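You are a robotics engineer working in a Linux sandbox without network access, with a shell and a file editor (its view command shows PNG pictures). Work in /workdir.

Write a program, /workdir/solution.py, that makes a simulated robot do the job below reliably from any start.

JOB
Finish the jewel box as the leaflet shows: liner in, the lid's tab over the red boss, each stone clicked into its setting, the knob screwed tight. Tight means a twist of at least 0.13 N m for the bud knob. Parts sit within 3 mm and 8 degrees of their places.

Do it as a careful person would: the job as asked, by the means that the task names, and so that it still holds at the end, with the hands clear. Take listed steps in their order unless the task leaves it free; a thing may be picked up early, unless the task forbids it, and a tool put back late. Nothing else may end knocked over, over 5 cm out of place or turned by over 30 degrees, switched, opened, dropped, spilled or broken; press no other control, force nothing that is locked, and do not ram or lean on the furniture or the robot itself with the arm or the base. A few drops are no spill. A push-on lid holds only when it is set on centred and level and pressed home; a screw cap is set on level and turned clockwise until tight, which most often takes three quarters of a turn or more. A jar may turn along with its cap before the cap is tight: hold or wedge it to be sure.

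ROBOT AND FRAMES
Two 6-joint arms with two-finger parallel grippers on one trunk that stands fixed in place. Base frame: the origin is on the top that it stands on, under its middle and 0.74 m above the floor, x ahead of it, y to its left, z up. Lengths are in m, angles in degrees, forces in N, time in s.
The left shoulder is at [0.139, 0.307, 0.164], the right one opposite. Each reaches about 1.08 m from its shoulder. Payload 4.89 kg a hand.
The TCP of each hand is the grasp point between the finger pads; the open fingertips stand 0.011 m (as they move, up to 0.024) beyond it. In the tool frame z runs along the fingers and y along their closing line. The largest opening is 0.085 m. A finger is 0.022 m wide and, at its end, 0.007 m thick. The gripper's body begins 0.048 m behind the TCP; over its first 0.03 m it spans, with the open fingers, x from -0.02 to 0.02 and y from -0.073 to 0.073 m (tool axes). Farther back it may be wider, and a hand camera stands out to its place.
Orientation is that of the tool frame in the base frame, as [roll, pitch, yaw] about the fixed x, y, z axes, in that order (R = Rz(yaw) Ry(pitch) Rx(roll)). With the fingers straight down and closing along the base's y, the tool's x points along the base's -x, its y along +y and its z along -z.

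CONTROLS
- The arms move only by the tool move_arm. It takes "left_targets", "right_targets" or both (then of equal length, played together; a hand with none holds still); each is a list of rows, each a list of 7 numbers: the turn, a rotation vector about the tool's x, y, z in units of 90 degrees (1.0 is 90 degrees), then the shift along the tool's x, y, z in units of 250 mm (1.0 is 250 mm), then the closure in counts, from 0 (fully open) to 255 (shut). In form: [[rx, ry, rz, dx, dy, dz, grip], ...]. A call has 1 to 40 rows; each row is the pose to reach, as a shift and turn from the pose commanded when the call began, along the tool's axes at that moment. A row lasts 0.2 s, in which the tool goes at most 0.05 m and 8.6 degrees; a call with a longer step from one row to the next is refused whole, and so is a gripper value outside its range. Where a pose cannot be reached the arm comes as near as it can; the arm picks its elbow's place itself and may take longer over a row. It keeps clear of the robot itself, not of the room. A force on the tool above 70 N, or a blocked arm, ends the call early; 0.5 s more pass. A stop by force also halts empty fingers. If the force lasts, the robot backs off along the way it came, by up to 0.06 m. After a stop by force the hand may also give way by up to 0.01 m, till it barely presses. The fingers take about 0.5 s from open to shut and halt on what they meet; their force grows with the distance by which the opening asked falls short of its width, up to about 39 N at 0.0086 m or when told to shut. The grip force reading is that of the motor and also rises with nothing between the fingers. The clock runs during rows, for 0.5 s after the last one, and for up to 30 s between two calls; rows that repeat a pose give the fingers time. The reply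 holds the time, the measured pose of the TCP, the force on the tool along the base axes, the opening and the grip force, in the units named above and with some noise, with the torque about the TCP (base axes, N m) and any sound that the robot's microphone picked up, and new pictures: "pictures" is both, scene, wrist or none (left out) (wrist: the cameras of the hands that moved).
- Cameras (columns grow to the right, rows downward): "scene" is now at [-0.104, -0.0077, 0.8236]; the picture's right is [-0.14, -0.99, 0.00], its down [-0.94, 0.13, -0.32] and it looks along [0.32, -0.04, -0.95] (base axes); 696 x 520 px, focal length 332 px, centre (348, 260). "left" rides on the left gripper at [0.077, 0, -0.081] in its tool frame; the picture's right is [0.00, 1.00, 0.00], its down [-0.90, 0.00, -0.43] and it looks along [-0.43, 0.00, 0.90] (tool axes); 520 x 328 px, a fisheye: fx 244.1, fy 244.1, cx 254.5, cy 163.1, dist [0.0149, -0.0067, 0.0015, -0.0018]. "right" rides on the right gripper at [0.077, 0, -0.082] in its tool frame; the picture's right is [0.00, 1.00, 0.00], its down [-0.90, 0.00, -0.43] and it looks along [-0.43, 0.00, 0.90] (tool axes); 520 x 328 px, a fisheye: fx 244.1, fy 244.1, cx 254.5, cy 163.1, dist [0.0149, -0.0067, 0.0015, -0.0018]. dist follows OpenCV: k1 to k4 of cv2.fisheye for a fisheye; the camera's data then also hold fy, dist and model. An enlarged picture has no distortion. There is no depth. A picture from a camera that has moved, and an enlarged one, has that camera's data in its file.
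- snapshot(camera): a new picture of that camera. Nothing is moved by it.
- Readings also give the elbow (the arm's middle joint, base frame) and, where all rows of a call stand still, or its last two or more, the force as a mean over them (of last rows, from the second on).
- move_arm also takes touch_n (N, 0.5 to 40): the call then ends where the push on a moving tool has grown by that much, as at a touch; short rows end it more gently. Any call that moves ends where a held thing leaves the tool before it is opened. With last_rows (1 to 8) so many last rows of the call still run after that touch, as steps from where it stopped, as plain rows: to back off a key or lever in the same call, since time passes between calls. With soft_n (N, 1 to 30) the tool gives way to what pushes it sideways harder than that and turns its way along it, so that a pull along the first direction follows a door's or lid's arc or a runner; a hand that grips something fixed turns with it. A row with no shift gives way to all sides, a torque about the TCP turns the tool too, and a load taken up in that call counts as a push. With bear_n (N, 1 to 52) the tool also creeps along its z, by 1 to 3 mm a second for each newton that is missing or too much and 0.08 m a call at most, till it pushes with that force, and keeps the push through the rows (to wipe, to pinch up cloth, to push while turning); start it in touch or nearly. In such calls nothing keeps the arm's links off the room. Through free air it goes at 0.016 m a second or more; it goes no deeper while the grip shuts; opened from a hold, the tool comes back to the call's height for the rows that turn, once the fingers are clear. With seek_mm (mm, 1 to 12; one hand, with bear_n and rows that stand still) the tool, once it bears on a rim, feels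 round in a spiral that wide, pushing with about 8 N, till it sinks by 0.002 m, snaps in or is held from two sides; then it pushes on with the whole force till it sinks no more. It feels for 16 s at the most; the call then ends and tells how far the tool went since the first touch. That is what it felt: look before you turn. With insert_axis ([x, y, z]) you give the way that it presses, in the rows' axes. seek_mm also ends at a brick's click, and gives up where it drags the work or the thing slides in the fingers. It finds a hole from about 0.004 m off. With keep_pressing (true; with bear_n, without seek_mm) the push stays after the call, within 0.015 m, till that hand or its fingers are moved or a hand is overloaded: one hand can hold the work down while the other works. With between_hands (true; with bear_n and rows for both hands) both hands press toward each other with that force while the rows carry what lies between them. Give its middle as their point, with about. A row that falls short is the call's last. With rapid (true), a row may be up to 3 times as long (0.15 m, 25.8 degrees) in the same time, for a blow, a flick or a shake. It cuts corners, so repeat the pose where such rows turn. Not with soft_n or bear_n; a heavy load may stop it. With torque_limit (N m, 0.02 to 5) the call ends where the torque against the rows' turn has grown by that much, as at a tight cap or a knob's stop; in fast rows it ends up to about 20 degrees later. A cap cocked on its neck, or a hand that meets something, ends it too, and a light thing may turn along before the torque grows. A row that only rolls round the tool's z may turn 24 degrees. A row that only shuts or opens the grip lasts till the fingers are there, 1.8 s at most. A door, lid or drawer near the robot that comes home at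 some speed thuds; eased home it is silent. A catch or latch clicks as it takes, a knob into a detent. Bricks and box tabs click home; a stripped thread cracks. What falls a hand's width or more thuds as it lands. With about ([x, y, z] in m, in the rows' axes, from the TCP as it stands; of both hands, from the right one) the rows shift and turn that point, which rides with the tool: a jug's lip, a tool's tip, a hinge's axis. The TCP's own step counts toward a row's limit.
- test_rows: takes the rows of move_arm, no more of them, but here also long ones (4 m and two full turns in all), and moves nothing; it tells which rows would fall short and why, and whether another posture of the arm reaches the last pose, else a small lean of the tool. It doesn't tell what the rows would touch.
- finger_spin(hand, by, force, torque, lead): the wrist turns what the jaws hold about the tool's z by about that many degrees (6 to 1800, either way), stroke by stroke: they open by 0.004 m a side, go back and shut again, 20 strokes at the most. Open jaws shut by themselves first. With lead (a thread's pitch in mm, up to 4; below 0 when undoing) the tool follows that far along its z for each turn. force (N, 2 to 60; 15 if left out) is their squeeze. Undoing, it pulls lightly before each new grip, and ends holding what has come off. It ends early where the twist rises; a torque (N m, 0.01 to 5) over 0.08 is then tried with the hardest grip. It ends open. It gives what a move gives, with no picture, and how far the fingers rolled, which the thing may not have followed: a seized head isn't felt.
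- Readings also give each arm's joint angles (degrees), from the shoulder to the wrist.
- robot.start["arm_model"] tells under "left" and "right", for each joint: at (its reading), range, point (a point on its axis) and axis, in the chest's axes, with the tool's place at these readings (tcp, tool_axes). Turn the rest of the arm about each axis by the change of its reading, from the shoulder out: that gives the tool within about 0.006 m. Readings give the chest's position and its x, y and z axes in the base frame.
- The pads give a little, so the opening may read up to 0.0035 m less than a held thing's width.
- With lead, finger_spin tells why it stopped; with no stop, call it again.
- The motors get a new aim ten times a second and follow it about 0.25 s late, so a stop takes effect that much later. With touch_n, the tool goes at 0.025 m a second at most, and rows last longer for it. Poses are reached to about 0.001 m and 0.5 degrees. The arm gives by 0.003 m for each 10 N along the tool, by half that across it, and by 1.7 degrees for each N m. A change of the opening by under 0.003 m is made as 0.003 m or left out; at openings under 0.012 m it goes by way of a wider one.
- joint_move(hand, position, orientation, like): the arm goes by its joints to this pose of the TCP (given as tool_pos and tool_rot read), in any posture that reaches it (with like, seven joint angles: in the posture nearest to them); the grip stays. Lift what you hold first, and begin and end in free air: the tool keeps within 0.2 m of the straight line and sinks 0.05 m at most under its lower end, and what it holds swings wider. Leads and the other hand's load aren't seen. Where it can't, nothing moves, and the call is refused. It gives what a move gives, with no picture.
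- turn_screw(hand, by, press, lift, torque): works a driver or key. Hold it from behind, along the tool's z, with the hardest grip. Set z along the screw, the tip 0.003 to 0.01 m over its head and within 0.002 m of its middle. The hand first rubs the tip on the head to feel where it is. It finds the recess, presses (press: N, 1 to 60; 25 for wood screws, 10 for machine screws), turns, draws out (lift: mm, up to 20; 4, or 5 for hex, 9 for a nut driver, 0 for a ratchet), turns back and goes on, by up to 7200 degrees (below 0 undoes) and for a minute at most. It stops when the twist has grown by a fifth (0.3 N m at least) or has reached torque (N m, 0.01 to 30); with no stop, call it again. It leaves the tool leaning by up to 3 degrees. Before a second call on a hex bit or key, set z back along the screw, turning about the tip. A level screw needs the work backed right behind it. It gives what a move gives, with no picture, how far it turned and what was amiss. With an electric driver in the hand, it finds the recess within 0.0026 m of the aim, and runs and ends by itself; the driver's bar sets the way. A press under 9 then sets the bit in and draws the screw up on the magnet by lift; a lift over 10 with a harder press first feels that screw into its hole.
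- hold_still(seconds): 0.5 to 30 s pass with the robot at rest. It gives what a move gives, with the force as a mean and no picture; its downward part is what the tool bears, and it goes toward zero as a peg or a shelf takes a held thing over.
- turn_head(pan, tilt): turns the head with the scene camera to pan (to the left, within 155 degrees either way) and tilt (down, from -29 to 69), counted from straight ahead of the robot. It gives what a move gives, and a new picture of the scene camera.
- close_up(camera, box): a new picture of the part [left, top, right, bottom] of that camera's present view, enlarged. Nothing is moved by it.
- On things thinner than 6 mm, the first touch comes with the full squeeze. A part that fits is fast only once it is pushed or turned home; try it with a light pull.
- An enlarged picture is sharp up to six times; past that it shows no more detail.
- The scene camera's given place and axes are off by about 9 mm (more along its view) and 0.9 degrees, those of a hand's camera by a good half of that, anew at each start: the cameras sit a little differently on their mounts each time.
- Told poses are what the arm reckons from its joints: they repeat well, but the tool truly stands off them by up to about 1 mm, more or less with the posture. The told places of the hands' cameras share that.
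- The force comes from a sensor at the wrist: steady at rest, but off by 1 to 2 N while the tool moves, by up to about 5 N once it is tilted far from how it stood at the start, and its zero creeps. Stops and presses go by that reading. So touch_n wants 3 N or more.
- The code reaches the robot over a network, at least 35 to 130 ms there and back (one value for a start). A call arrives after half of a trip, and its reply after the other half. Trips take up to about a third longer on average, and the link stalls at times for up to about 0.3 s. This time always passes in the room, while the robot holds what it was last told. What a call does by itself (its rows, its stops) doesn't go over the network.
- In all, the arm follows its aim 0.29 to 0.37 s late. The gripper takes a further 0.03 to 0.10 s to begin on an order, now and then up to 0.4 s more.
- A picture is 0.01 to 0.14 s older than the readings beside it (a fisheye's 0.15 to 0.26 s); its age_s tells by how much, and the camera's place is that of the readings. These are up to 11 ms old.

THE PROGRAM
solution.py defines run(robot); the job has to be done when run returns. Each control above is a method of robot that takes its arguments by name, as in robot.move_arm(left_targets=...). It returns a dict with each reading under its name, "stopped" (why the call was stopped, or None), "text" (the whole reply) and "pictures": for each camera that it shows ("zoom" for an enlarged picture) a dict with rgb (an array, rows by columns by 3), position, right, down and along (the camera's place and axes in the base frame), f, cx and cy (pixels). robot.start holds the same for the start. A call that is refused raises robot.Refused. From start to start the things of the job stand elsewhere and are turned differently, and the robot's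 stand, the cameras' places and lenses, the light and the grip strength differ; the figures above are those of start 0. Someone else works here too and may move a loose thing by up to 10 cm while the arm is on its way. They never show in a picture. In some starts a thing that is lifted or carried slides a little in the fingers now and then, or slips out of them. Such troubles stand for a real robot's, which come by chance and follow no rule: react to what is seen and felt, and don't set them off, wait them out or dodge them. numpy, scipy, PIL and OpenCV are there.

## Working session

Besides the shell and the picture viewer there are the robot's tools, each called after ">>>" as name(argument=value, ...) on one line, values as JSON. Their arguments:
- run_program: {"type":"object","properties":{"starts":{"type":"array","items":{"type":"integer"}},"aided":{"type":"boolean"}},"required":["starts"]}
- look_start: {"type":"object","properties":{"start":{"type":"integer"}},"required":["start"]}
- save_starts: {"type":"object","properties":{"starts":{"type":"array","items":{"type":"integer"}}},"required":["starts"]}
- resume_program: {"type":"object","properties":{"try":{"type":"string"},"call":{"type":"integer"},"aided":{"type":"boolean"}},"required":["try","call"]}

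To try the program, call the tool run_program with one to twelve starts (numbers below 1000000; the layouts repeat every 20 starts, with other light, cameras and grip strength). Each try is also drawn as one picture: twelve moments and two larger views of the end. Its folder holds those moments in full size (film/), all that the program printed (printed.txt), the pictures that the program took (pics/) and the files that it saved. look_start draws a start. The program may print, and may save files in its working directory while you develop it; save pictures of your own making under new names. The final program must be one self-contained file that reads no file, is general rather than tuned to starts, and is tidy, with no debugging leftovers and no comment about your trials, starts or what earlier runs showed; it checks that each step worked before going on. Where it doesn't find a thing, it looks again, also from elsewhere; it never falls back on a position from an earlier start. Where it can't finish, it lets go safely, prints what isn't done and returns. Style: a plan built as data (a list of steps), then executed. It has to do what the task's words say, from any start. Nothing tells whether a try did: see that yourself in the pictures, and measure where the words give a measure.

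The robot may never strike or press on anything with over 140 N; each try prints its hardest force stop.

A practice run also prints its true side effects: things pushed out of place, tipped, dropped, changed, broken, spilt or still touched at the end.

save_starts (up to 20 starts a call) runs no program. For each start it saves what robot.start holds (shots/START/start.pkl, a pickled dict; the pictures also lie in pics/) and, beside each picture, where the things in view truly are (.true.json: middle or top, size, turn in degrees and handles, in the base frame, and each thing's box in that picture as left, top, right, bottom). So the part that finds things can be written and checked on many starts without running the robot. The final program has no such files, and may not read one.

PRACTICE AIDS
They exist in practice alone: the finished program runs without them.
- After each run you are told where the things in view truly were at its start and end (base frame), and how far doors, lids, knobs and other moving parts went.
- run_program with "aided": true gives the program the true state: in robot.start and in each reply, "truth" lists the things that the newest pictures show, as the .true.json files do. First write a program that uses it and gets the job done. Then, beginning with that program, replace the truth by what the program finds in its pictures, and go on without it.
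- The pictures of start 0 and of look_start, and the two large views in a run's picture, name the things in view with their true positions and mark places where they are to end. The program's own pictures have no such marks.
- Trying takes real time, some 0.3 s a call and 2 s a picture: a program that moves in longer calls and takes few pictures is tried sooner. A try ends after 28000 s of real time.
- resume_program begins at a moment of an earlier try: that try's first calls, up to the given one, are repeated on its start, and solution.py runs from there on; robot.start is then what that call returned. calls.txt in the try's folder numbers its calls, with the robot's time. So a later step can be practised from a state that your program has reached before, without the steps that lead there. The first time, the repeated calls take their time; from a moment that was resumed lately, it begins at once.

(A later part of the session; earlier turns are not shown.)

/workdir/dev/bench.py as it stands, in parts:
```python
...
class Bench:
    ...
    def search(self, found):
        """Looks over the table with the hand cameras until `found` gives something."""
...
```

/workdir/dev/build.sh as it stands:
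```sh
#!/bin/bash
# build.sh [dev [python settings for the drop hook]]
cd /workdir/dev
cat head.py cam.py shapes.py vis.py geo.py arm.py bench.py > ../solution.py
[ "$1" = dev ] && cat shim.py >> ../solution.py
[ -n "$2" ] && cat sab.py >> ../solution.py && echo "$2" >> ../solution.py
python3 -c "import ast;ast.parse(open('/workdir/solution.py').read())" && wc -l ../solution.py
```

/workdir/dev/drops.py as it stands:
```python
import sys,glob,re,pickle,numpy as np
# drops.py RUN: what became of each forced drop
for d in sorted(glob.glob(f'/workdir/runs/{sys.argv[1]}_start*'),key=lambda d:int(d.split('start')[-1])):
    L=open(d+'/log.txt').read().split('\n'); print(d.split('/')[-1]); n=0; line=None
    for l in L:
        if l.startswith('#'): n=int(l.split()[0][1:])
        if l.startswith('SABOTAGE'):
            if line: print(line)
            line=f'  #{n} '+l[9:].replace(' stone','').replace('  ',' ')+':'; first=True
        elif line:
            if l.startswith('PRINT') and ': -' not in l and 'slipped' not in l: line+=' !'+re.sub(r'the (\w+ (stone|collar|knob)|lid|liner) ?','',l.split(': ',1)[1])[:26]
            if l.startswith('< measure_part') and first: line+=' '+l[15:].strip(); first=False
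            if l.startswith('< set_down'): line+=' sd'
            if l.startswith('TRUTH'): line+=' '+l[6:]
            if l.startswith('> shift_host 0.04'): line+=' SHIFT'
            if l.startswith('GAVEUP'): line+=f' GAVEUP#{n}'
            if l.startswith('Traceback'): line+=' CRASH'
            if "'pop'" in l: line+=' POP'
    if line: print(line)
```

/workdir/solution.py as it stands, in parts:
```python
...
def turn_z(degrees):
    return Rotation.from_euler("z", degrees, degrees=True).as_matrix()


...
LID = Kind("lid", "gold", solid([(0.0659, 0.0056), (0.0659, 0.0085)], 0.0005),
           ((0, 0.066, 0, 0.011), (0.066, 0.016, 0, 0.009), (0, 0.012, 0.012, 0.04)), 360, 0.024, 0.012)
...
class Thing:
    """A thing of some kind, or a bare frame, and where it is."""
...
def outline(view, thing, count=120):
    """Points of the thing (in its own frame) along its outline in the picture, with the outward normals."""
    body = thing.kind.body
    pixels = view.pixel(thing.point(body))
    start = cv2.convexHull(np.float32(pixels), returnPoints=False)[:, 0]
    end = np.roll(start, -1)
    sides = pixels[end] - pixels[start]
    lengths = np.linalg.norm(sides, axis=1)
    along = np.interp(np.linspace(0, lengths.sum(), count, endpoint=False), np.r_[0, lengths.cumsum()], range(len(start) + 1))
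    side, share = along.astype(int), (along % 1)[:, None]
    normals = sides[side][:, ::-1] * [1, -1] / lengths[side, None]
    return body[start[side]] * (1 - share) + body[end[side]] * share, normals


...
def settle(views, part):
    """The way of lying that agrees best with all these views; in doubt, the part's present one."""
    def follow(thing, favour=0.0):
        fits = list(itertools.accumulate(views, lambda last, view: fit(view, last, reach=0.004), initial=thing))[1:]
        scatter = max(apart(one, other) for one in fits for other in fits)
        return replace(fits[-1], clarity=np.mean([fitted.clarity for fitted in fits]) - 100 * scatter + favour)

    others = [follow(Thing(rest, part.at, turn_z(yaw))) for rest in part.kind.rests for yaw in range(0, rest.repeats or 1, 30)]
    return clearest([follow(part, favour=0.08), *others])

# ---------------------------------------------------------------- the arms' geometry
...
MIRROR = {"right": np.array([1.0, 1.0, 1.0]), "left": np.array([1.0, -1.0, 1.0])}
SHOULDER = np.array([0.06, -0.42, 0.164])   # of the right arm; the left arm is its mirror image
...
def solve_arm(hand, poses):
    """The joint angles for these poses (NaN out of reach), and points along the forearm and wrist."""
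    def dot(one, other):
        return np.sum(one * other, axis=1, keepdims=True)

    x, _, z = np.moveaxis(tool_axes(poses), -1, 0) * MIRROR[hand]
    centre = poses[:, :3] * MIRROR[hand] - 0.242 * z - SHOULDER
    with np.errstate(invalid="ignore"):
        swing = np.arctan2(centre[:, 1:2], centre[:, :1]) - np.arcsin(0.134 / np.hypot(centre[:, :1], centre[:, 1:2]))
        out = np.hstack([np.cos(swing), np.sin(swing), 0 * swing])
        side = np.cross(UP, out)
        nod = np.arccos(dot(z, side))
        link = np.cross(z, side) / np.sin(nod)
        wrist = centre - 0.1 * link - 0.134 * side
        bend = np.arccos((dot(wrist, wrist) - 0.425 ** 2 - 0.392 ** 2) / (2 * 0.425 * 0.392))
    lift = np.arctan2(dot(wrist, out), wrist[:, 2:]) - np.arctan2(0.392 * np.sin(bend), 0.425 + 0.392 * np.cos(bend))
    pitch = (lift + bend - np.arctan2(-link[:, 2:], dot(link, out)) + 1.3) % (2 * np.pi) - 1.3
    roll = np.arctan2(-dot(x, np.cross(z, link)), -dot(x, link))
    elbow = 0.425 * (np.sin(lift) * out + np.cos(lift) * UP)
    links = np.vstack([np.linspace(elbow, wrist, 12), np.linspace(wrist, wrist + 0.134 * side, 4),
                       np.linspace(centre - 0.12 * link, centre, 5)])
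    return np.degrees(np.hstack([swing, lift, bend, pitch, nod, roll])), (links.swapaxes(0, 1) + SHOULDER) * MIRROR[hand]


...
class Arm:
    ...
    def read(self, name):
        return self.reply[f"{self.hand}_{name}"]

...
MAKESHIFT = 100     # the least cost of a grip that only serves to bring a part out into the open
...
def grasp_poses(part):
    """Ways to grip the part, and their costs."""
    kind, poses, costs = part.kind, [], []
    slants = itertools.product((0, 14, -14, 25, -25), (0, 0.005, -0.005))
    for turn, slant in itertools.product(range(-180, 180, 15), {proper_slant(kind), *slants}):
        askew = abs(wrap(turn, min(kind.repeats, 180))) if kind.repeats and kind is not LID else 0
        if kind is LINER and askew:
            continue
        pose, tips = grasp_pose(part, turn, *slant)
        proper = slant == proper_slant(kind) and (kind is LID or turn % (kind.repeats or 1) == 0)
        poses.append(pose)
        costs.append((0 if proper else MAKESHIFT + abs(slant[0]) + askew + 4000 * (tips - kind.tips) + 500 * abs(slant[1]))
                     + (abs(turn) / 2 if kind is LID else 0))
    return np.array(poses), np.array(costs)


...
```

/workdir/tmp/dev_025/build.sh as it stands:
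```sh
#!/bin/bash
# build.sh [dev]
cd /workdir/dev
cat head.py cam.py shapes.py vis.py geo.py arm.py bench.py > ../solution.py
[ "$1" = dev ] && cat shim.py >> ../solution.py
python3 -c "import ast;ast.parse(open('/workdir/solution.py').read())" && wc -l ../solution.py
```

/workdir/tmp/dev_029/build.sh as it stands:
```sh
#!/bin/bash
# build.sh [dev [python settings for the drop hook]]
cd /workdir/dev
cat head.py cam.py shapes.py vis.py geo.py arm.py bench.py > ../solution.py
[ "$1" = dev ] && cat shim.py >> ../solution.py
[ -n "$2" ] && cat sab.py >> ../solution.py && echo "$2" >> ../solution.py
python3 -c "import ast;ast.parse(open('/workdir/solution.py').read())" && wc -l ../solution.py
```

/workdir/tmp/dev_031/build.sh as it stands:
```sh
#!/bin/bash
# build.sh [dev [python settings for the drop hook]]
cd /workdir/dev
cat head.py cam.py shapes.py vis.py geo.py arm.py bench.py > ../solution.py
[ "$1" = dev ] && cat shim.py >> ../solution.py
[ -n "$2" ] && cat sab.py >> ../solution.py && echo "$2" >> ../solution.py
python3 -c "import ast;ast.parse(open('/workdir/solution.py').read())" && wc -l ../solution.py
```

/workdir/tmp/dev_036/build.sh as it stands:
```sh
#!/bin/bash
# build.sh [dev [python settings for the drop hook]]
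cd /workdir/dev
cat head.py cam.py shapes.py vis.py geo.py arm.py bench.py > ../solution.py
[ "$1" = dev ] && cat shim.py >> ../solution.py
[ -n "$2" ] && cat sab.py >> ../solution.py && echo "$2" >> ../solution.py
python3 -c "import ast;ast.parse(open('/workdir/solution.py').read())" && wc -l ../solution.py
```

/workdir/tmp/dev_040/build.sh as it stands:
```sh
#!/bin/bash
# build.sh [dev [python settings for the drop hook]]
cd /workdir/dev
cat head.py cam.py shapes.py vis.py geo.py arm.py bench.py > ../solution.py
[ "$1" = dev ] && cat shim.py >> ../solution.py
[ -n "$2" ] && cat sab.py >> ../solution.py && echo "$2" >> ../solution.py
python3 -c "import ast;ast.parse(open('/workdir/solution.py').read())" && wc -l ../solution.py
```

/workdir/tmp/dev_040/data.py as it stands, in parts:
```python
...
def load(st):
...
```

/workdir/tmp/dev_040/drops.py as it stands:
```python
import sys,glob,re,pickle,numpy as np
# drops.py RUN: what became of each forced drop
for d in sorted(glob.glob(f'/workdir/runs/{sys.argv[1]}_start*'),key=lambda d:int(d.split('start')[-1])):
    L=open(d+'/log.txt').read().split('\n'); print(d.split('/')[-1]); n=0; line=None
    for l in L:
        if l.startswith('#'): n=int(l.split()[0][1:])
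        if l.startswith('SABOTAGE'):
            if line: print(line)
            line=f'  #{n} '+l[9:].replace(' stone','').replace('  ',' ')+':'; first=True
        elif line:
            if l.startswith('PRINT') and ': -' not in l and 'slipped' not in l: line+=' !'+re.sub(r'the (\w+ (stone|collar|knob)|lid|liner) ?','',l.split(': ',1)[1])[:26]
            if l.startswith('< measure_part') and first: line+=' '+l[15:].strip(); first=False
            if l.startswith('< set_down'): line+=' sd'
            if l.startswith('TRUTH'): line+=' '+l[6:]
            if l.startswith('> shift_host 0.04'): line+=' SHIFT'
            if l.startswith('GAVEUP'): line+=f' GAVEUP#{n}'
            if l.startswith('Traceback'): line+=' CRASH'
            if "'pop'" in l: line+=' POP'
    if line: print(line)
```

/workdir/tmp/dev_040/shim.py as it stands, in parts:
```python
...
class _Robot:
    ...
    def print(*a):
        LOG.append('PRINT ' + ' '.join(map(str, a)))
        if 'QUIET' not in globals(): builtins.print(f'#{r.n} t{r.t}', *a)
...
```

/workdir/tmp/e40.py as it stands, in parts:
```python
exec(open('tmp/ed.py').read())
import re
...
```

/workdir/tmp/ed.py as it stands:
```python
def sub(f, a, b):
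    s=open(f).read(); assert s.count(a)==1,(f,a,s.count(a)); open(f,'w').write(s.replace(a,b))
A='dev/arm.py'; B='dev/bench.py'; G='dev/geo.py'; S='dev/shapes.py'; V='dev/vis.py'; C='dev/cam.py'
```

View /workdir/runs/036_start43/film.png

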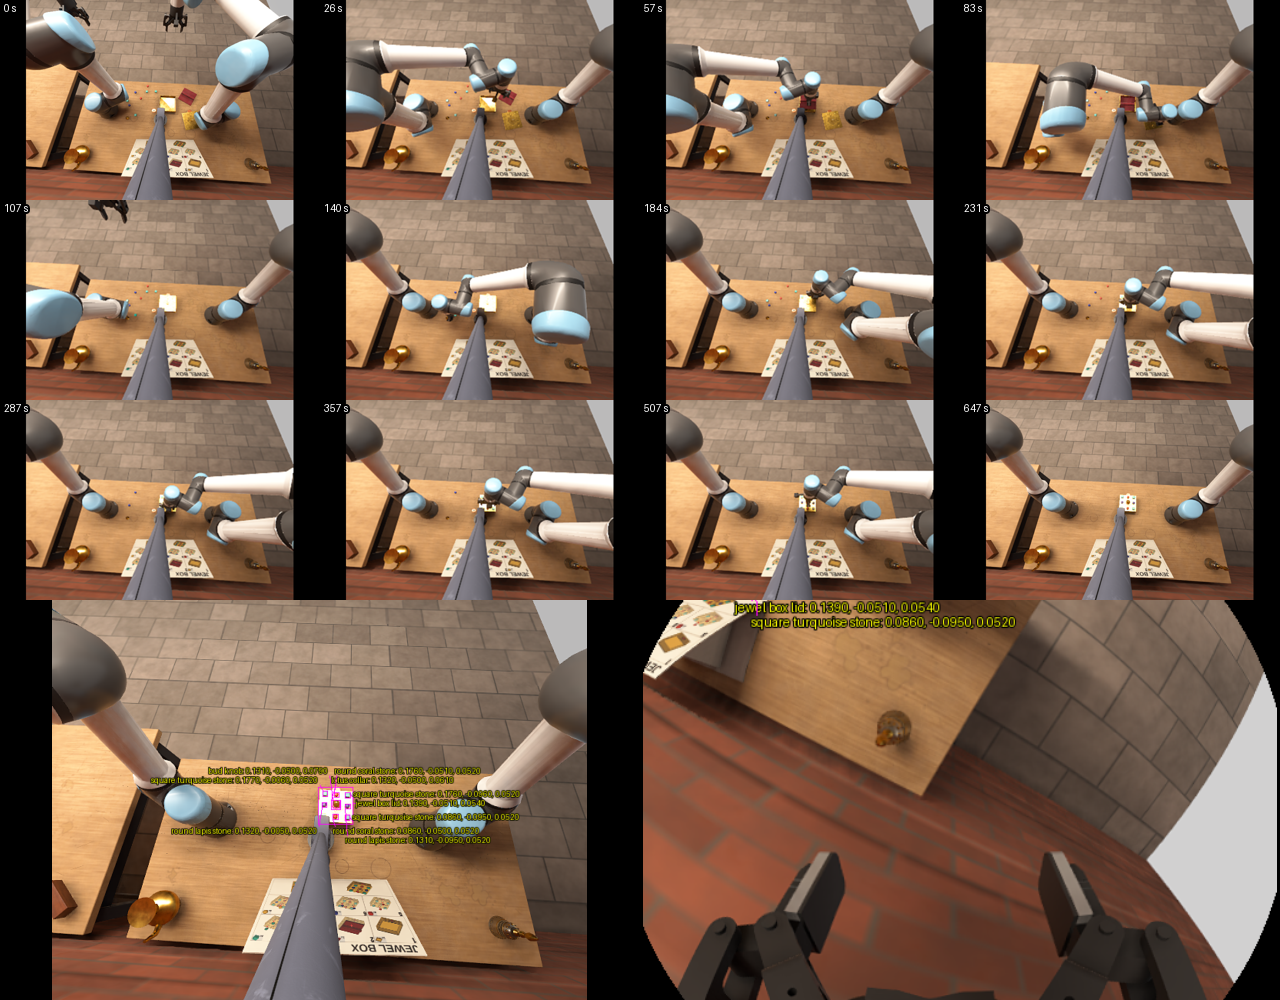

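```bash
cd /workdir; python3 - <<'E'
import json,pickle,numpy as np,cv2
from PIL import Image
t=json.load(open('shots/3/pics/000_scene.true.json'))
print(str(t)[:900])
tiles=[]
for s in range(20):
    t=json.load(open(f'shots/{s}/pics/000_scene.true.json')); T=t if isinstance(t,list) else t.get('things',t)
    l=[x for x in T if x['name']=='leaflet']
    im=np.array(Image.open(f'shots/{s}/pics/000_scene.png').convert('RGB'))
    if not l: print(s,'none'); tiles.append(np.zeros((200,330,3),np.uint8)); continue
    b=[int(v) for v in l[0]['box']]
    tiles.append(cv2.resize(im[max(b[1],0):b[3],max(b[0],0):b[2]][::-1,::-1],(330,200),interpolation=cv2.INTER_CUBIC))
Image.fromarray(np.vstack([np.hstack(tiles[i:i+4]) for i in range(0,20,4)])).save('tmp/m.png')
E
```

```text
{'time_s': 0.0, 'things': [{'name': 'velvet liner', 'centre': [0.211, -0.216, 0.013], 'size': [0.119, 0.119, 0.026], 'yaw': 62.0, 'tilt': 0, 'foot_top_z': [0.0, 0.026], 'box': [358, 215, 409, 264]}, {'name': 'jewel box lid', 'centre': [0.022, -0.242, 0.02], 'size': [0.132, 0.148, 0.04], 'yaw': 104.0, 'tilt': 0, 'foot_top_z': [0.0, 0.04], 'box': [383, 270, 446, 341]}, {'name': 'lotus collar', 'centre': [0.073, 0.056, 0.004], 'size': [0.034, 0.032, 0.008], 'yaw': 69.0, 'tilt': 0, 'foot_top_z': [0.0, 0.008], 'box': [290, 308, 305, 323]}, {'name': 'square turquoise stone', 'centre': [0.232, 0.129, 0.007], 'size': [0.018, 0.018, 0.014], 'yaw': 96.0, 'tilt': 0, 'foot_top_z': [0.0, 0.015], 'box': [252, 260, 261, 269]}, {'name': 'square turquoise stone', 'centre': [0.238, 0.052, 0.007], 'size': [0.018, 0.018, 0.014], 'yaw': 72.0, 'tilt': 0, 'foot_top_z': [0.0, 0.015], 'box': [280, 251, 288, 259]
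0 none
1 none
2 none
3 none
4 none
5 none
6 none
7 none
8 none
9 none
10 none
11 none
12 none
13 none
14 none
15 none
16 none
17 none
18 none
19 none
```

View /workdir/tmp/m.png

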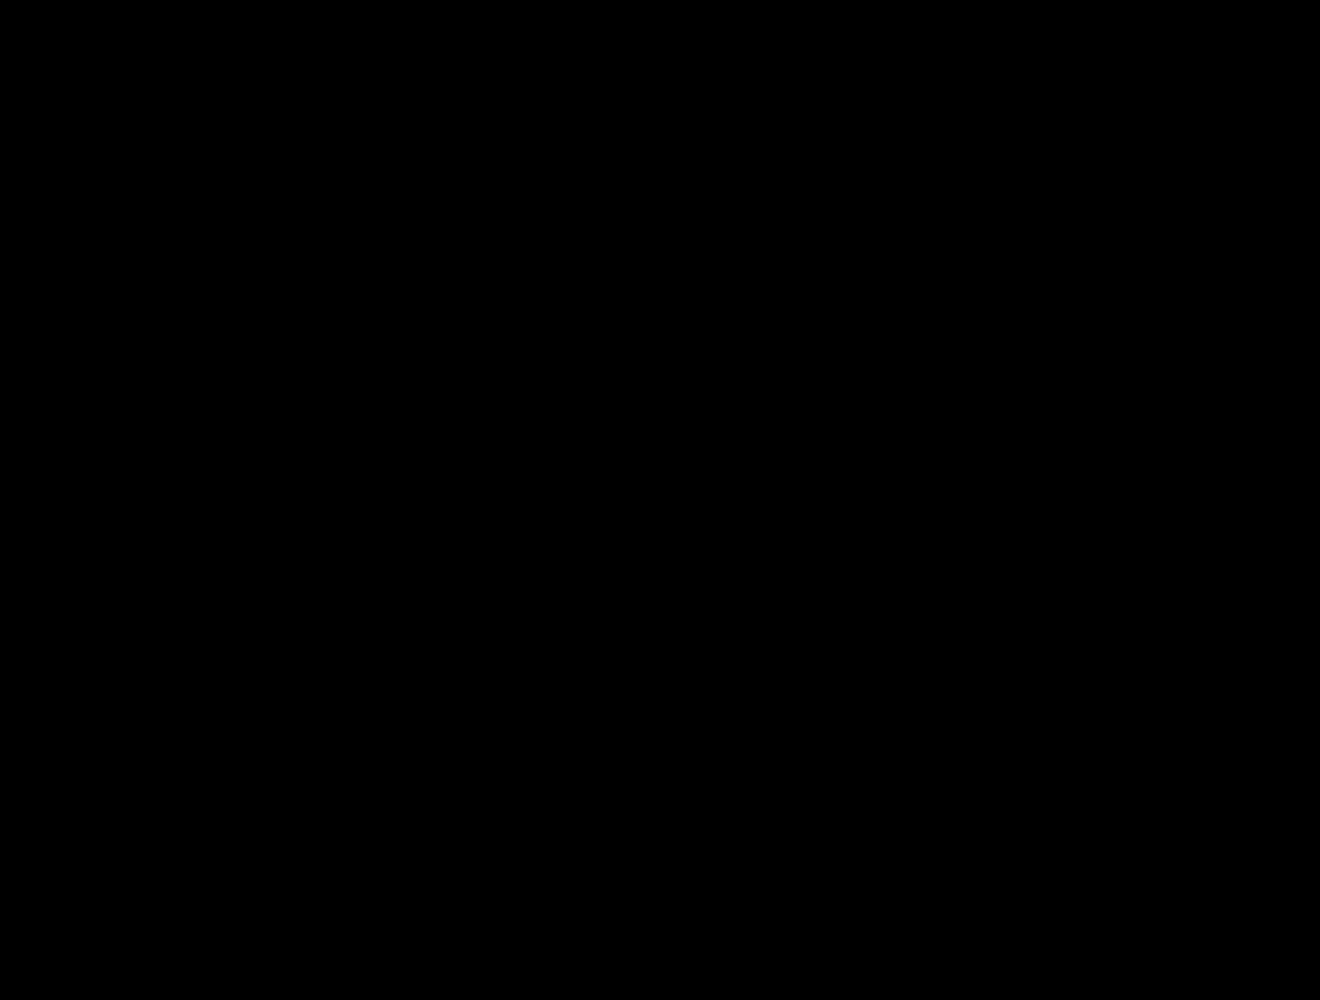

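View /workdir/tmp/leaf.png

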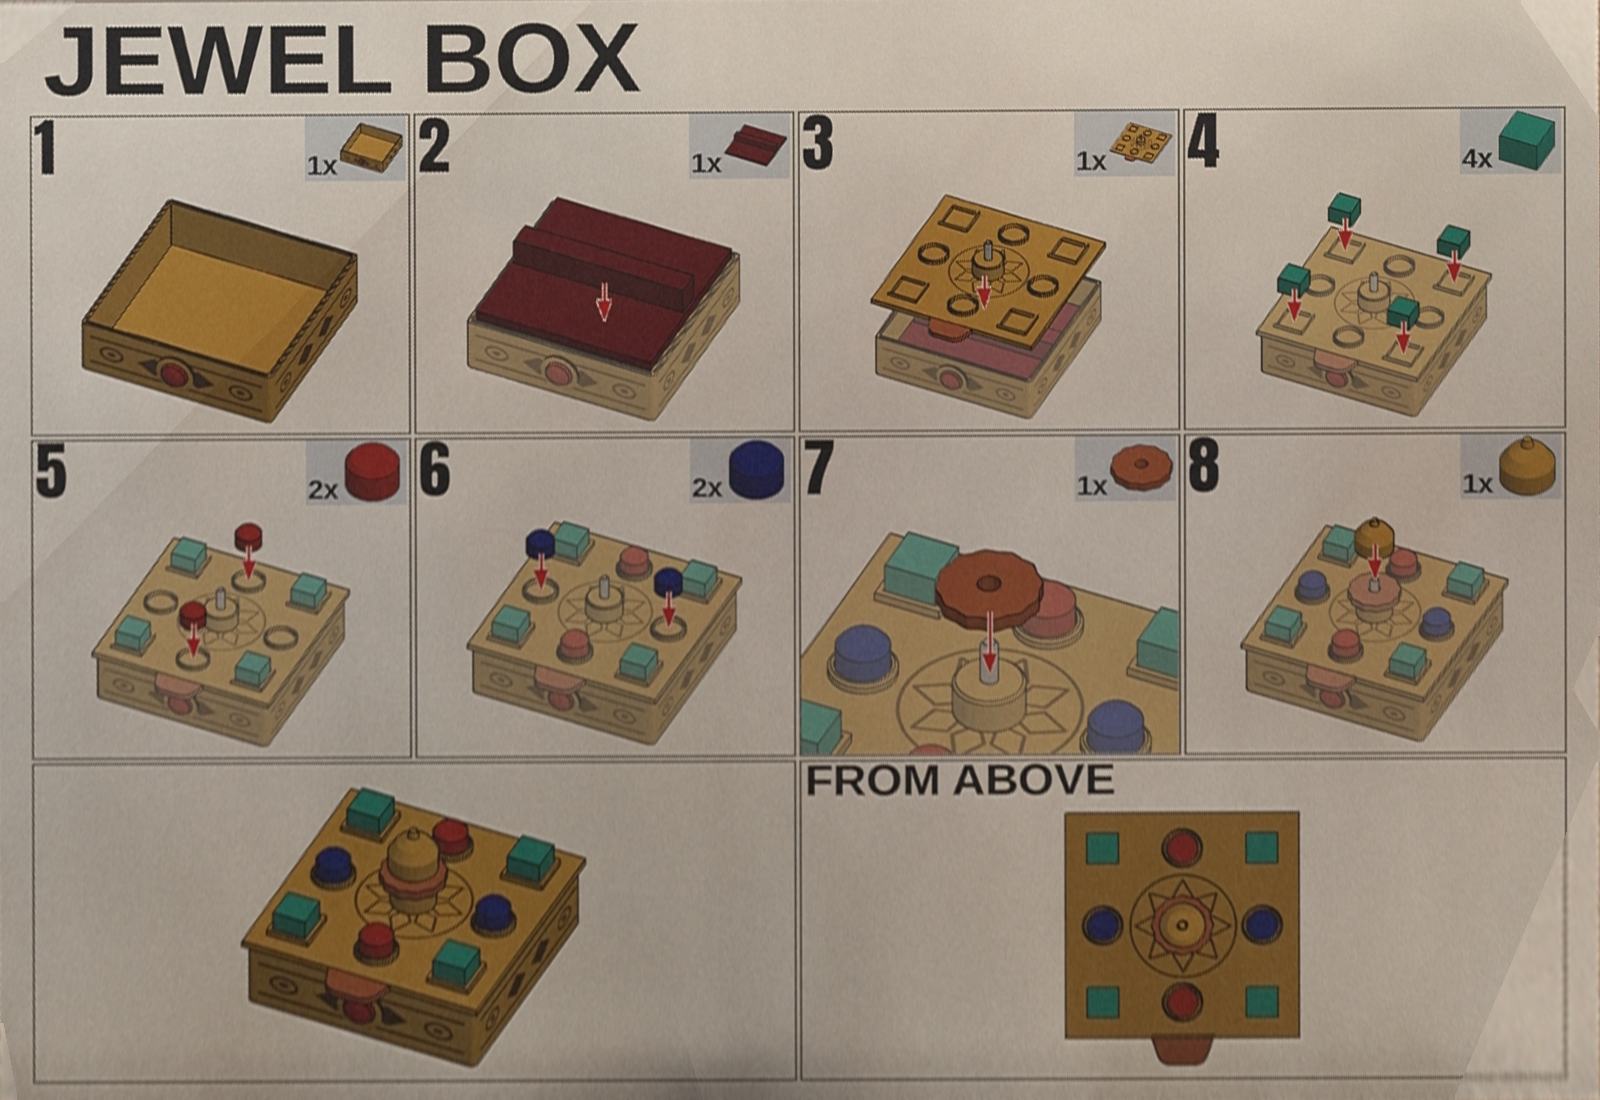

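```bash
cd /workdir; python3 - <<'E'
import json,pickle,numpy as np,cv2,glob
from PIL import Image
tiles=[]
for s in range(20):
    c=json.load(open(f'shots/{s}/pics/000_scene.json')); im=np.array(Image.open(f'shots/{s}/pics/000_scene.png').convert('RGB'))
    p=np.array([-0.218,0.006,0.133])-c['position']; u=c['cx']+c['f']*(p@c['right'])/(p@c['along']); v=c['cy']+c['f']*(p@c['down'])/(p@c['along'])
    M=np.float32([[-1.8,0,165+1.8*u],[0,-1.8,100+1.8*v]])
    t=cv2.warpAffine(im,M,(330,200),flags=cv2.INTER_CUBIC).astype(np.float32); g=t.mean(2,keepdims=True); t=g+(t-g)*1.6
    tiles.append(np.clip(t*230/np.percentile(t,90),0,255).astype(np.uint8))
Image.fromarray(np.vstack([np.hstack(tiles[i:i+4]) for i in range(0,20,4)])).save('tmp/m.png')
E
```

```text
(no output)
```

View /workdir/tmp/m.png

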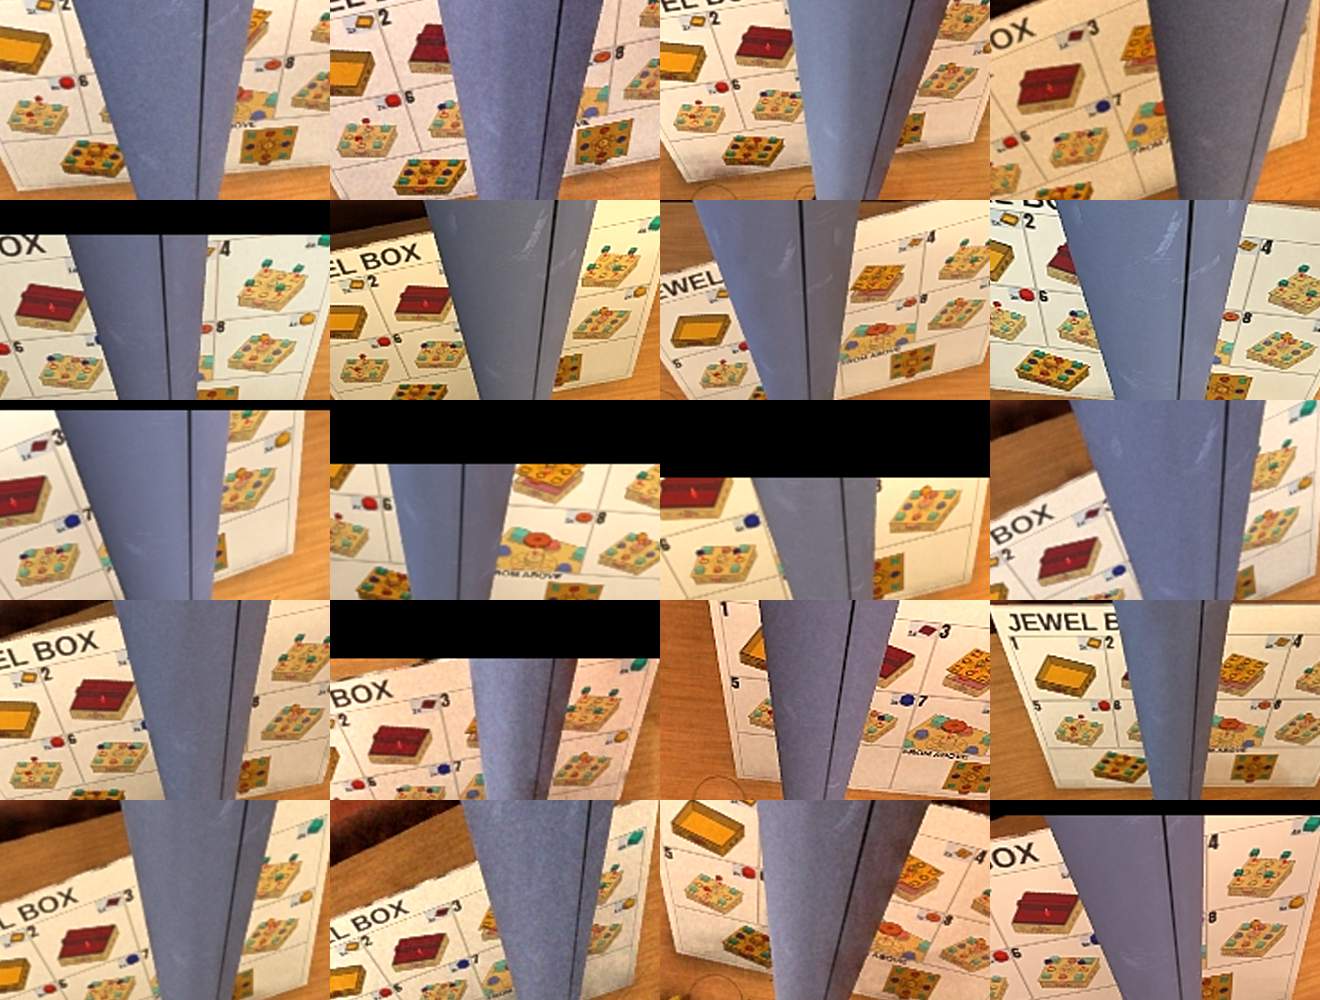

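```bash
cd /workdir; cat > tmp/e41.py <<'E'
exec(open('tmp/ed.py').read())
sub(V,"""    along = np.interp(np.linspace(0, lengths.sum(), count, endpoint=False), np.r_[0, lengths.cumsum()], range(len(start) + 1))
""","""    marks = np.linspace(0, lengths.sum(), count, endpoint=False)
    along = np.interp(marks, np.r_[0, lengths.cumsum()], range(len(start) + 1))
""")
sub(V,"""    others = [follow(Thing(rest, part.at, turn_z(yaw))) for rest in part.kind.rests for yaw in range(0, rest.repeats or 1, 30)]
""","""    others = [follow(Thing(rest, part.at, turn_z(yaw)))
              for rest in part.kind.rests for yaw in range(0, rest.repeats or 1, 30)]
""")
sub(G,"""    return np.degrees(np.hstack([swing, lift, bend, pitch, nod, roll])), (links.swapaxes(0, 1) + SHOULDER) * MIRROR[hand]
""","""    joints = np.degrees(np.hstack([swing, lift, bend, pitch, nod, roll]))
    return joints, (links.swapaxes(0, 1) + SHOULDER) * MIRROR[hand]
""")
sub(B,"""        poses.append(pose)
        costs.append((0 if proper else MAKESHIFT + abs(slant[0]) + askew + 4000 * (tips - kind.tips) + 500 * abs(slant[1]))
                     + (abs(turn) / 2 if kind is LID else 0))
""","""        makeshift = MAKESHIFT + abs(slant[0]) + askew + 4000 * (tips - kind.tips) + 500 * abs(slant[1])
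        poses.append(pose)
        costs.append((0 if proper else makeshift) + (abs(turn) / 2 if kind is LID else 0))
""")
E
python3 tmp/e41.py; dev/build.sh; python3 -m pyflakes solution.py 2>&1 | head; awk 'length>120{print FNR": "length}' solution.py; grep -n -B3 -A3 "^# ------" solution.py | cut -c1-60 | head -60; dev/build.sh dev "SEED=1; SHARE=(0.8,1); LEGS=[0,1]; PROB=dict(bud=1)"
```

```text
1281 ../solution.py
python3.13: No module named pyflakes
26-    return (degrees + period / 2) % period - period / 2
27-
28-
29:# -------------------------------------------------------
30-
31-class View:
32-    """An enlarged picture. `fix` (turn and shift, camera
--
138-    return dict(zip(cameras, values.reshape(-1, 6)))
139-
140-
141:# ------------------------------------------------------
142-
143-QUARTER_TIP = Rotation.from_euler("y", 90, degrees=True)
144-
--
274-def clearest(things):
275-    return max(things, key=lambda thing: thing.clarity, 
276-
277:# ------------------------------------------------------
278-
279-# How red/green and green/blue change from the surroundi
280-TOWARD = {"turquoise": (-1.0, 0.0), "blue": (0.0, -1.0),
--
449-              for rest in part.kind.rests for yaw in ran
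450-    return clearest([follow(part, favour=0.08), *others]
451-
452:# ------------------------------------------------------
453-# A pose is (x, y, z, yaw, lean): the TCP, the heading o
454-
455-MIRROR = {"right": np.array([1.0, 1.0, 1.0]), "left": np
--
591-
592-
593-
594:# ------------------------------------------------------
595-
596-NEAR, WIDE = [130, 10, 380, 260], [110, 0, 400, 240]    
597-# Poses of the right hand from which the table is seen f
--
800-        return fixes
801-
802-
803:# ------------------------------------------------------
804-
805-@dataclass(frozen=True)
806-class Step:
1411 ../solution.py
```

>>> run_program(starts=[2,6,16], aided=true)

```text
start 2: the program ran to its end; ended at 1240 s after 959 calls; force stops 0; side effects: none; picture: runs/041_start2/film.png
truly, at the start (base frame, m): velvet liner middle [0.194, -0.228, 0.013], turned 89.0 degrees; jewel box lid middle [0.0, -0.184, 0.02], turned 101.0 degrees; lotus collar middle [0.016, 0.179, 0.004], turned 93.0 degrees; square turquoise stone middle [0.235, 0.052, 0.007], turned 101.0 degrees; square turquoise stone middle [0.124, 0.14, 0.007], turned 132.0 degrees; square turquoise stone middle [0.15, 0.205, 0.007], turned 106.0 degrees; square turquoise stone middle [0.097, 0.223, 0.007], turned 156.0 degrees; round coral stone middle [0.2, 0.239, 0.008], turned 41.0 degrees; round lapis stone middle [0.226, 0.168, 0.008], turned 81.0 degrees; round lapis stone middle [0.258, 0.261, 0.008], turned 70.0 degrees; bud knob middle [0.008, 0.257, 0.014], turned 53.0 degrees
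truly, at the end (base frame, m): velvet liner middle [0.133, -0.001, 0.017], turned 90.0 degrees; jewel box lid middle [0.14, 0.001, 0.054], turned 90.0 degrees; lotus collar middle [0.131, 0.001, 0.061], turned 82.0 degrees; square turquoise stone middle [0.087, 0.046, 0.052], turned 90.0 degrees; square turquoise stone middle [0.087, -0.044, 0.052], turned 89.0 degrees; square turquoise stone middle [0.177, -0.044, 0.052], turned 90.0 degrees; square turquoise stone middle [0.177, 0.046, 0.052], turned 179.0 degrees; round coral stone middle [0.087, 0.001, 0.052], turned 42.0 degrees; round coral stone middle [0.177, 0.001, 0.052], turned -159.0 degrees; round lapis stone middle [0.132, 0.046, 0.052], turned 79.0 degrees; round lapis stone middle [0.132, -0.044, 0.052], turned 71.0 degrees; bud knob middle [0.087, 0.021, 0.061], turned 116.0 degrees
calls 959 time 1239.5 cpu 19

start 6: the program ran to its end; ended at 709 s after 599 calls; force stops 0; side effects: none; picture: runs/041_start6/film.png
truly, at the start (base frame, m): velvet liner middle [0.198, -0.247, 0.013], turned 99.0 degrees; jewel box lid middle [0.032, -0.268, 0.02], turned 88.0 degrees; lotus collar middle [0.078, 0.083, 0.004], turned 115.0 degrees; square turquoise stone middle [0.285, 0.06, 0.007], turned 65.0 degrees; square turquoise stone middle [0.24, 0.054, 0.007], turned 97.0 degrees; square turquoise stone middle [0.014, 0.147, 0.007], turned 136.0 degrees; square turquoise stone middle [0.257, 0.188, 0.007], turned 121.0 degrees; round coral stone middle [0.085, 0.177, 0.008], turned 70.0 degrees; round coral stone middle [0.152, 0.201, 0.008], turned 111.0 degrees; round lapis stone middle [0.105, 0.282, 0.008], turned 116.0 degrees; round lapis stone middle [0.248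, 0.28, 0.008], turned 128.0 degrees; bud knob middle [0.09, 0.223, 0.014], turned 74.0 degrees
truly, at the end (base frame, m): velvet liner middle [0.13, -0.05, 0.017], turned 90.0 degrees; jewel box lid middle [0.139, -0.05, 0.054], turned 90.0 degrees; lotus collar middle [0.13, -0.051, 0.061], turned 125.0 degrees; square turquoise stone middle [0.176, -0.095, 0.052], turned 89.0 degrees; square turquoise stone middle [0.086, -0.095, 0.052], turned 90.0 degrees; square turquoise stone middle [0.086, -0.005, 0.052], turned 90.0 degrees; square turquoise stone middle [0.176, -0.005, 0.052], turned -90.0 degrees; round coral stone middle [0.176, -0.05, 0.052], turned 12.0 degrees; round coral stone middle [0.086, -0.05, 0.052], turned 109.0 degrees; round lapis stone middle [0.131, -0.005, 0.052], turned 175.0 degrees; round lapis stone middle [0.131, -0.095, 0.052], turned 130.0 degrees; bud knob middle [0.117, -0.024, 0.054], turned 40.0 degrees
calls 599 time 708.6 cpu 13

start 16: the program ran to its end; ended at 912 s after 623 calls; force stops 0; side effects: none; picture: runs/041_start16/film.png
truly, at the start (base frame, m): velvet liner middle [0.218, -0.197, 0.013], turned 91.0 degrees; jewel box lid middle [0.039, -0.221, 0.02], turned 107.0 degrees; lotus collar middle [0.014, 0.12, 0.004], turned 83.0 degrees; square turquoise stone middle [0.075, 0.106, 0.007], turned 46.0 degrees; square turquoise stone middle [0.096, 0.06, 0.007], turned 88.0 degrees; square turquoise stone middle [0.134, 0.081, 0.007], turned 91.0 degrees; square turquoise stone middle [0.091, 0.201, 0.007], turned 147.0 degrees; round coral stone middle [0.169, 0.148, 0.008], turned 91.0 degrees; round coral stone middle [0.13, 0.133, 0.008], turned 97.0 degrees; round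 lapis stone middle [0.237, 0.188, 0.008], turned 123.0 degrees; round lapis stone middle [0.153, 0.329, 0.008], turned 100.0 degrees; bud knob middle [-0.007, 0.258, 0.014], turned 89.0 degrees; jewel box middle [0.131, -0.05, 0.02], turned 90.0 degrees
truly, at the end (base frame, m): jewel box lid middle [0.138, -0.05, 0.054], turned 89.0 degrees; lotus collar middle [0.13, -0.05, 0.061], turned -150.0 degrees; square turquoise stone middle [0.084, -0.094, 0.052], turned 90.0 degrees; square turquoise stone middle [0.174, -0.096, 0.052], turned 180.0 degrees; square turquoise stone middle [0.085, -0.004, 0.052], turned -90.0 degrees; square turquoise stone middle [0.175, -0.006, 0.052], turned -91.0 degrees; round coral stone middle [0.085, -0.049, 0.052], turned 90.0 degrees; round coral stone middle [0.175, -0.051, 0.052], turned 97.0 degrees; round lapis stone middle [0.129, -0.095, 0.052], turned 122.0 degrees; round lapis stone middle [0.13, -0.005, 0.052], turned 143.0 degrees; bud knob middle [0.13, -0.05, 0.079], turned -166.0 degrees
calls 623 time 911.5 cpu 20
```

```bash
cd /workdir; python3 dev/drops.py 041; for s in 2 6 16; do echo == $s; grep -n -E "PRINT|SABOT|GAVEUP|Traceback|shift_host 0.04|< shift_host|< clear_host|< measure_part <bud" runs/041_start$s/log.txt | grep -v "< shift_host" | cut -c1-130 | head -40; done
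```

```text
041_start2
  #370 bud knob [0.099 0.002 0.125]: !no bud knob is to be seen. SHIFT !no bud knob is to be seen. SHIFT !no bud knob is to be seen. SHIFT !no bud knob is to be seen. SHIFT !no bud knob is to be seen. SHIFT !no bud knob is to be seen. GAVEUP#943 !fit ; tighten 
041_start6
  #400 bud knob [ 0.098 -0.049 0.125]: !no bud knob is to be seen. SHIFT !the fingers met something  SHIFT !the fingers met something  SHIFT !the fingers met something  SHIFT !the fingers met something  SHIFT !the fingers met something  GAVEUP#595 !fit ; tighten 
041_start16
  #483 bud knob [ 0.083 -0.006 0.125]: <bud [-66.7, 282.2, 0.0] y9.0 c0.59> 90/117 sd 90/117 sd 0/0
== 2
573:< measure_part <bud [8.8, 257.6, -0.0] y21.1 c0.94> 
585:SABOTAGE bud knob [0.099 0.002 0.125]
589:PRINT To fit the bud knob: the bud knob slipped out of the fingers.
609:< clear_host  
683:PRINT To fit the bud knob: no bud knob is to be seen.
701:< clear_host  
710:> shift_host 0.04
791:PRINT To fit the bud knob: no bud knob is to be seen.
809:< clear_host  
818:> shift_host 0.04
885:PRINT To fit the bud knob: no bud knob is to be seen.
903:< clear_host  
912:> shift_host 0.04
979:PRINT To fit the bud knob: no bud knob is to be seen.
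997:< clear_host  
1006:> shift_host 0.04
1073:PRINT To fit the bud knob: no bud knob is to be seen.
1091:< clear_host  
1100:> shift_host 0.04
1167:PRINT To fit the bud knob: no bud knob is to be seen.
1168:PRINT To fit the bud knob: -.
1169:PRINT To fit the bud knob: -.
1170:PRINT To fit the bud knob: -.
1172:GAVEUP fit the bud knob
1173:PRINT Could not fit the bud knob. Not done: fit the bud knob; tighten the bud knob
== 6
104:PRINT To fit the lid: the lid slid in the fingers.
618:< measure_part <bud [90.3, 222.8, -0.0] y89.5 c0.94> 
630:SABOTAGE bud knob [ 0.098 -0.049  0.125]
634:PRINT To fit the bud knob: the bud knob slipped out of the fingers.
654:< clear_host  
728:PRINT To fit the bud knob: no bud knob is to be seen.
746:< clear_host  
755:> shift_host 0.04
761:PRINT To fit the bud knob: the fingers met something beside the lotus collar.
780:< clear_host  
789:> shift_host 0.04
795:PRINT To fit the bud knob: the fingers met something beside the lotus collar.
814:< clear_host  
823:> shift_host 0.04
829:PRINT To fit the bud knob: the fingers met something beside the lotus collar.
848:< clear_host  
857:> shift_host 0.04
863:PRINT To fit the bud knob: the fingers met something beside the lotus collar.
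882:< clear_host  
891:> shift_host 0.04
897:PRINT To fit the bud knob: the fingers met something beside the lotus collar.
898:PRINT To fit the bud knob: -.
899:PRINT To fit the bud knob: -.
900:PRINT To fit the bud knob: -.
902:GAVEUP fit the bud knob
903:PRINT Could not fit the bud knob. Not done: fit the bud knob; tighten the bud knob
== 16
244:PRINT To fit the turquoise stone: the fingers did not get the turquoise stone.
633:PRINT To fit the lotus collar: the lotus collar slipped out of the fingers.
728:< measure_part <bud [-7.2, 258.0, -0.0] y17.4 c0.90> 
740:SABOTAGE bud knob [ 0.083 -0.006  0.125]
744:PRINT To fit the bud knob: the bud knob slipped out of the fingers.
781:< measure_part <bud [-66.7, 282.2, 0.0] y9.0 c0.59> 
794:< measure_part <bud/ [-71.6, 278.7, -0.0] y-158.3 c0.49> 
814:< measure_part <bud/ [97.7, 198.0, 0.0] y167.5 c0.46> 
827:< measure_part <bud/ [104.2, 192.5, -0.0] y-56.1 c0.68> 
845:< measure_part <bud [90.0, 88.1, -0.0] y26.3 c0.95> 
858:< measure_part <bud [89.8, 88.0, -0.0] y26.3 c0.83> 
```

```bash
cd /workdir; python3 - <<'E'
import glob,re,collections,numpy as np
seen=set(); carries=collections.Counter(); starts=set()
for d in sorted(glob.glob('runs/02[5-9]_*')+glob.glob('runs/03*')+glob.glob('runs/04*')):
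    try: L=open(d+'/log.txt').read().split('\n')
    except: continue
    s=d.split('start')[-1]; starts.add(s)
    for i,l in enumerate(L):
        if l.startswith('> put_in'): carries[l.split()[2][:5]]+=1
        if l.startswith('PRINT') and ('slipped out' in l or 'hangs by' in l) and not any('SABOT' in m for m in L[max(i-8,0):i]):
            P=[m for m in L[max(i-12,0):i] if m.startswith('#') and ' F[' in m]
            f=lambda m: re.search(r't(\S+) (\d+) .*?(\[[^\]]*\]).* w(\S+)',m).groups()
            where=[m for m in L[max(i-6,0):i] if m.startswith('!')]
            print(d[5:],l.split(': ')[1][4:].replace(' out of the fingers.',''),f(P[-2])[2],'->',f(P[-1])[1:3],where[0].split(':')[0] if where else '')
print(carries,len(starts))
E
```

```text
025_start16 lid slipped out of the fingers [0.0318, -0.2239, 0.0374] -> ('11', '[0.1303, -0.0491, 0.0982]') ! put_in
025_start16 lid slipped out of the fingers [0.1303, -0.0491, 0.0982] -> ('6', '[0.16, -0.22, 0.067]') ! set_down
025_start16 lid slipped out of the fingers [0.16, -0.22, 0.067] -> ('1', '[0.1602, -0.2197, 0.0673]') ! set_down
025_start16 lid slipped out of the fingers [0.1602, -0.2197, 0.0673] -> ('1', '[0.1602, -0.2197, 0.0672]') ! set_down
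025_start16 lid slipped out of the fingers [0.1602, -0.2197, 0.0672] -> ('1', '[0.1601, -0.2197, 0.0673]') ! set_down
025_start16 lid slipped out of the fingers [0.1601, -0.2197, 0.0673] -> ('1', '[0.1602, -0.2197, 0.0673]') ! set_down
025_start18 turquoise stone slipped out of the fingers [0.0956, 0.0501, 0.1247] -> ('4', '[0.1728, 0.0947, 0.1148]') ! put_in
029_start3 lapis stone slipped [0.222, 0.2252, 0.0291] -> ('16', '[0.1851, 0.1431, 0.0829]') ! measure_host
031_start21 lotus collar slipped [-0.0409, 0.0932, 0.0248] -> ('16', '[-0.0409, 0.0934, 0.1471]') ! measure_host
031_start25 coral stone slipped [0.2597, 0.3025, 0.0294] -> ('10', '[0.2104, 0.2128, 0.0826]') ! measure_host
031_start25 bud knob slipped [0.0998, 0.2389, 0.0274] -> ('13', '[0.0986, 0.1064, 0.0981]') ! measure_host
031_start27 bud knob slipped [-0.0118, 0.3016, 0.0275] -> ('15', '[0.0193, 0.2171, 0.0816]') ! measure_host
031_start30 lotus collar slipped [0.0927, 0.0994, 0.0247] -> ('6', '[0.0966, -0.0273, 0.1202]') ! measure_host
036_start37 coral stone slipped [0.0967, 0.0018, 0.1251] -> ('5', '[0.1752, 0.0021, 0.1322]') ! put_in
040_start18 bud knob slipped [0.1047, 0.0329, 0.0878] -> ('8', '[0.1035, 0.028, 0.1486]') ! set_down
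040_start18 bud knob slipped [0.1028, 0.0316, 0.0891] -> ('8', '[0.1018, 0.0231, 0.1494]') ! set_down
040_start9 bud knob slipped [0.1138, 0.0212, 0.0884] -> ('8', '[0.1139, 0.0129, 0.1485]') ! set_down
041_start16 lotus collar slipped [0.1022, 0.1206, 0.0249] -> ('7', '[0.0982, -0.0486, 0.1244]') ! measure_host
Counter({'turqu': 229, 'coral': 132, 'lapis': 118, 'lotus': 70, 'lid(0': 65, 'liner': 63, 'bud': 49}) 40
```

```bash
cd /workdir; for d in runs/031_* runs/036_*; do echo -n "${d##*start}:$(grep -m1 '< find_host' $d/log.txt | grep -o '\[[^]]*\]' | cut -d, -f2) "; done; echo; dev/build.sh dev "SEED=5; SHARE=(0.9,1); LEGS=[0]; PROB=dict(coral=1,lapis=1,turquoise=0.3)"
```

```text
20: -49.3 21: 0.1 22: 0.3 23: -49.4 24: -51.1 25: -0.3 26: -49.9 27: 0.4 28: -49.7 29: 51.5 30: -50.0 31: -50.3 32: -50.6 33: -49.9 34: 49.8 35: -50.2 36: -49.6 37: 0.6 38: 50.8 39: -50.4 40: -49.3 41: 0.4 42: 0.0 43: -49.9 
1411 ../solution.py
```

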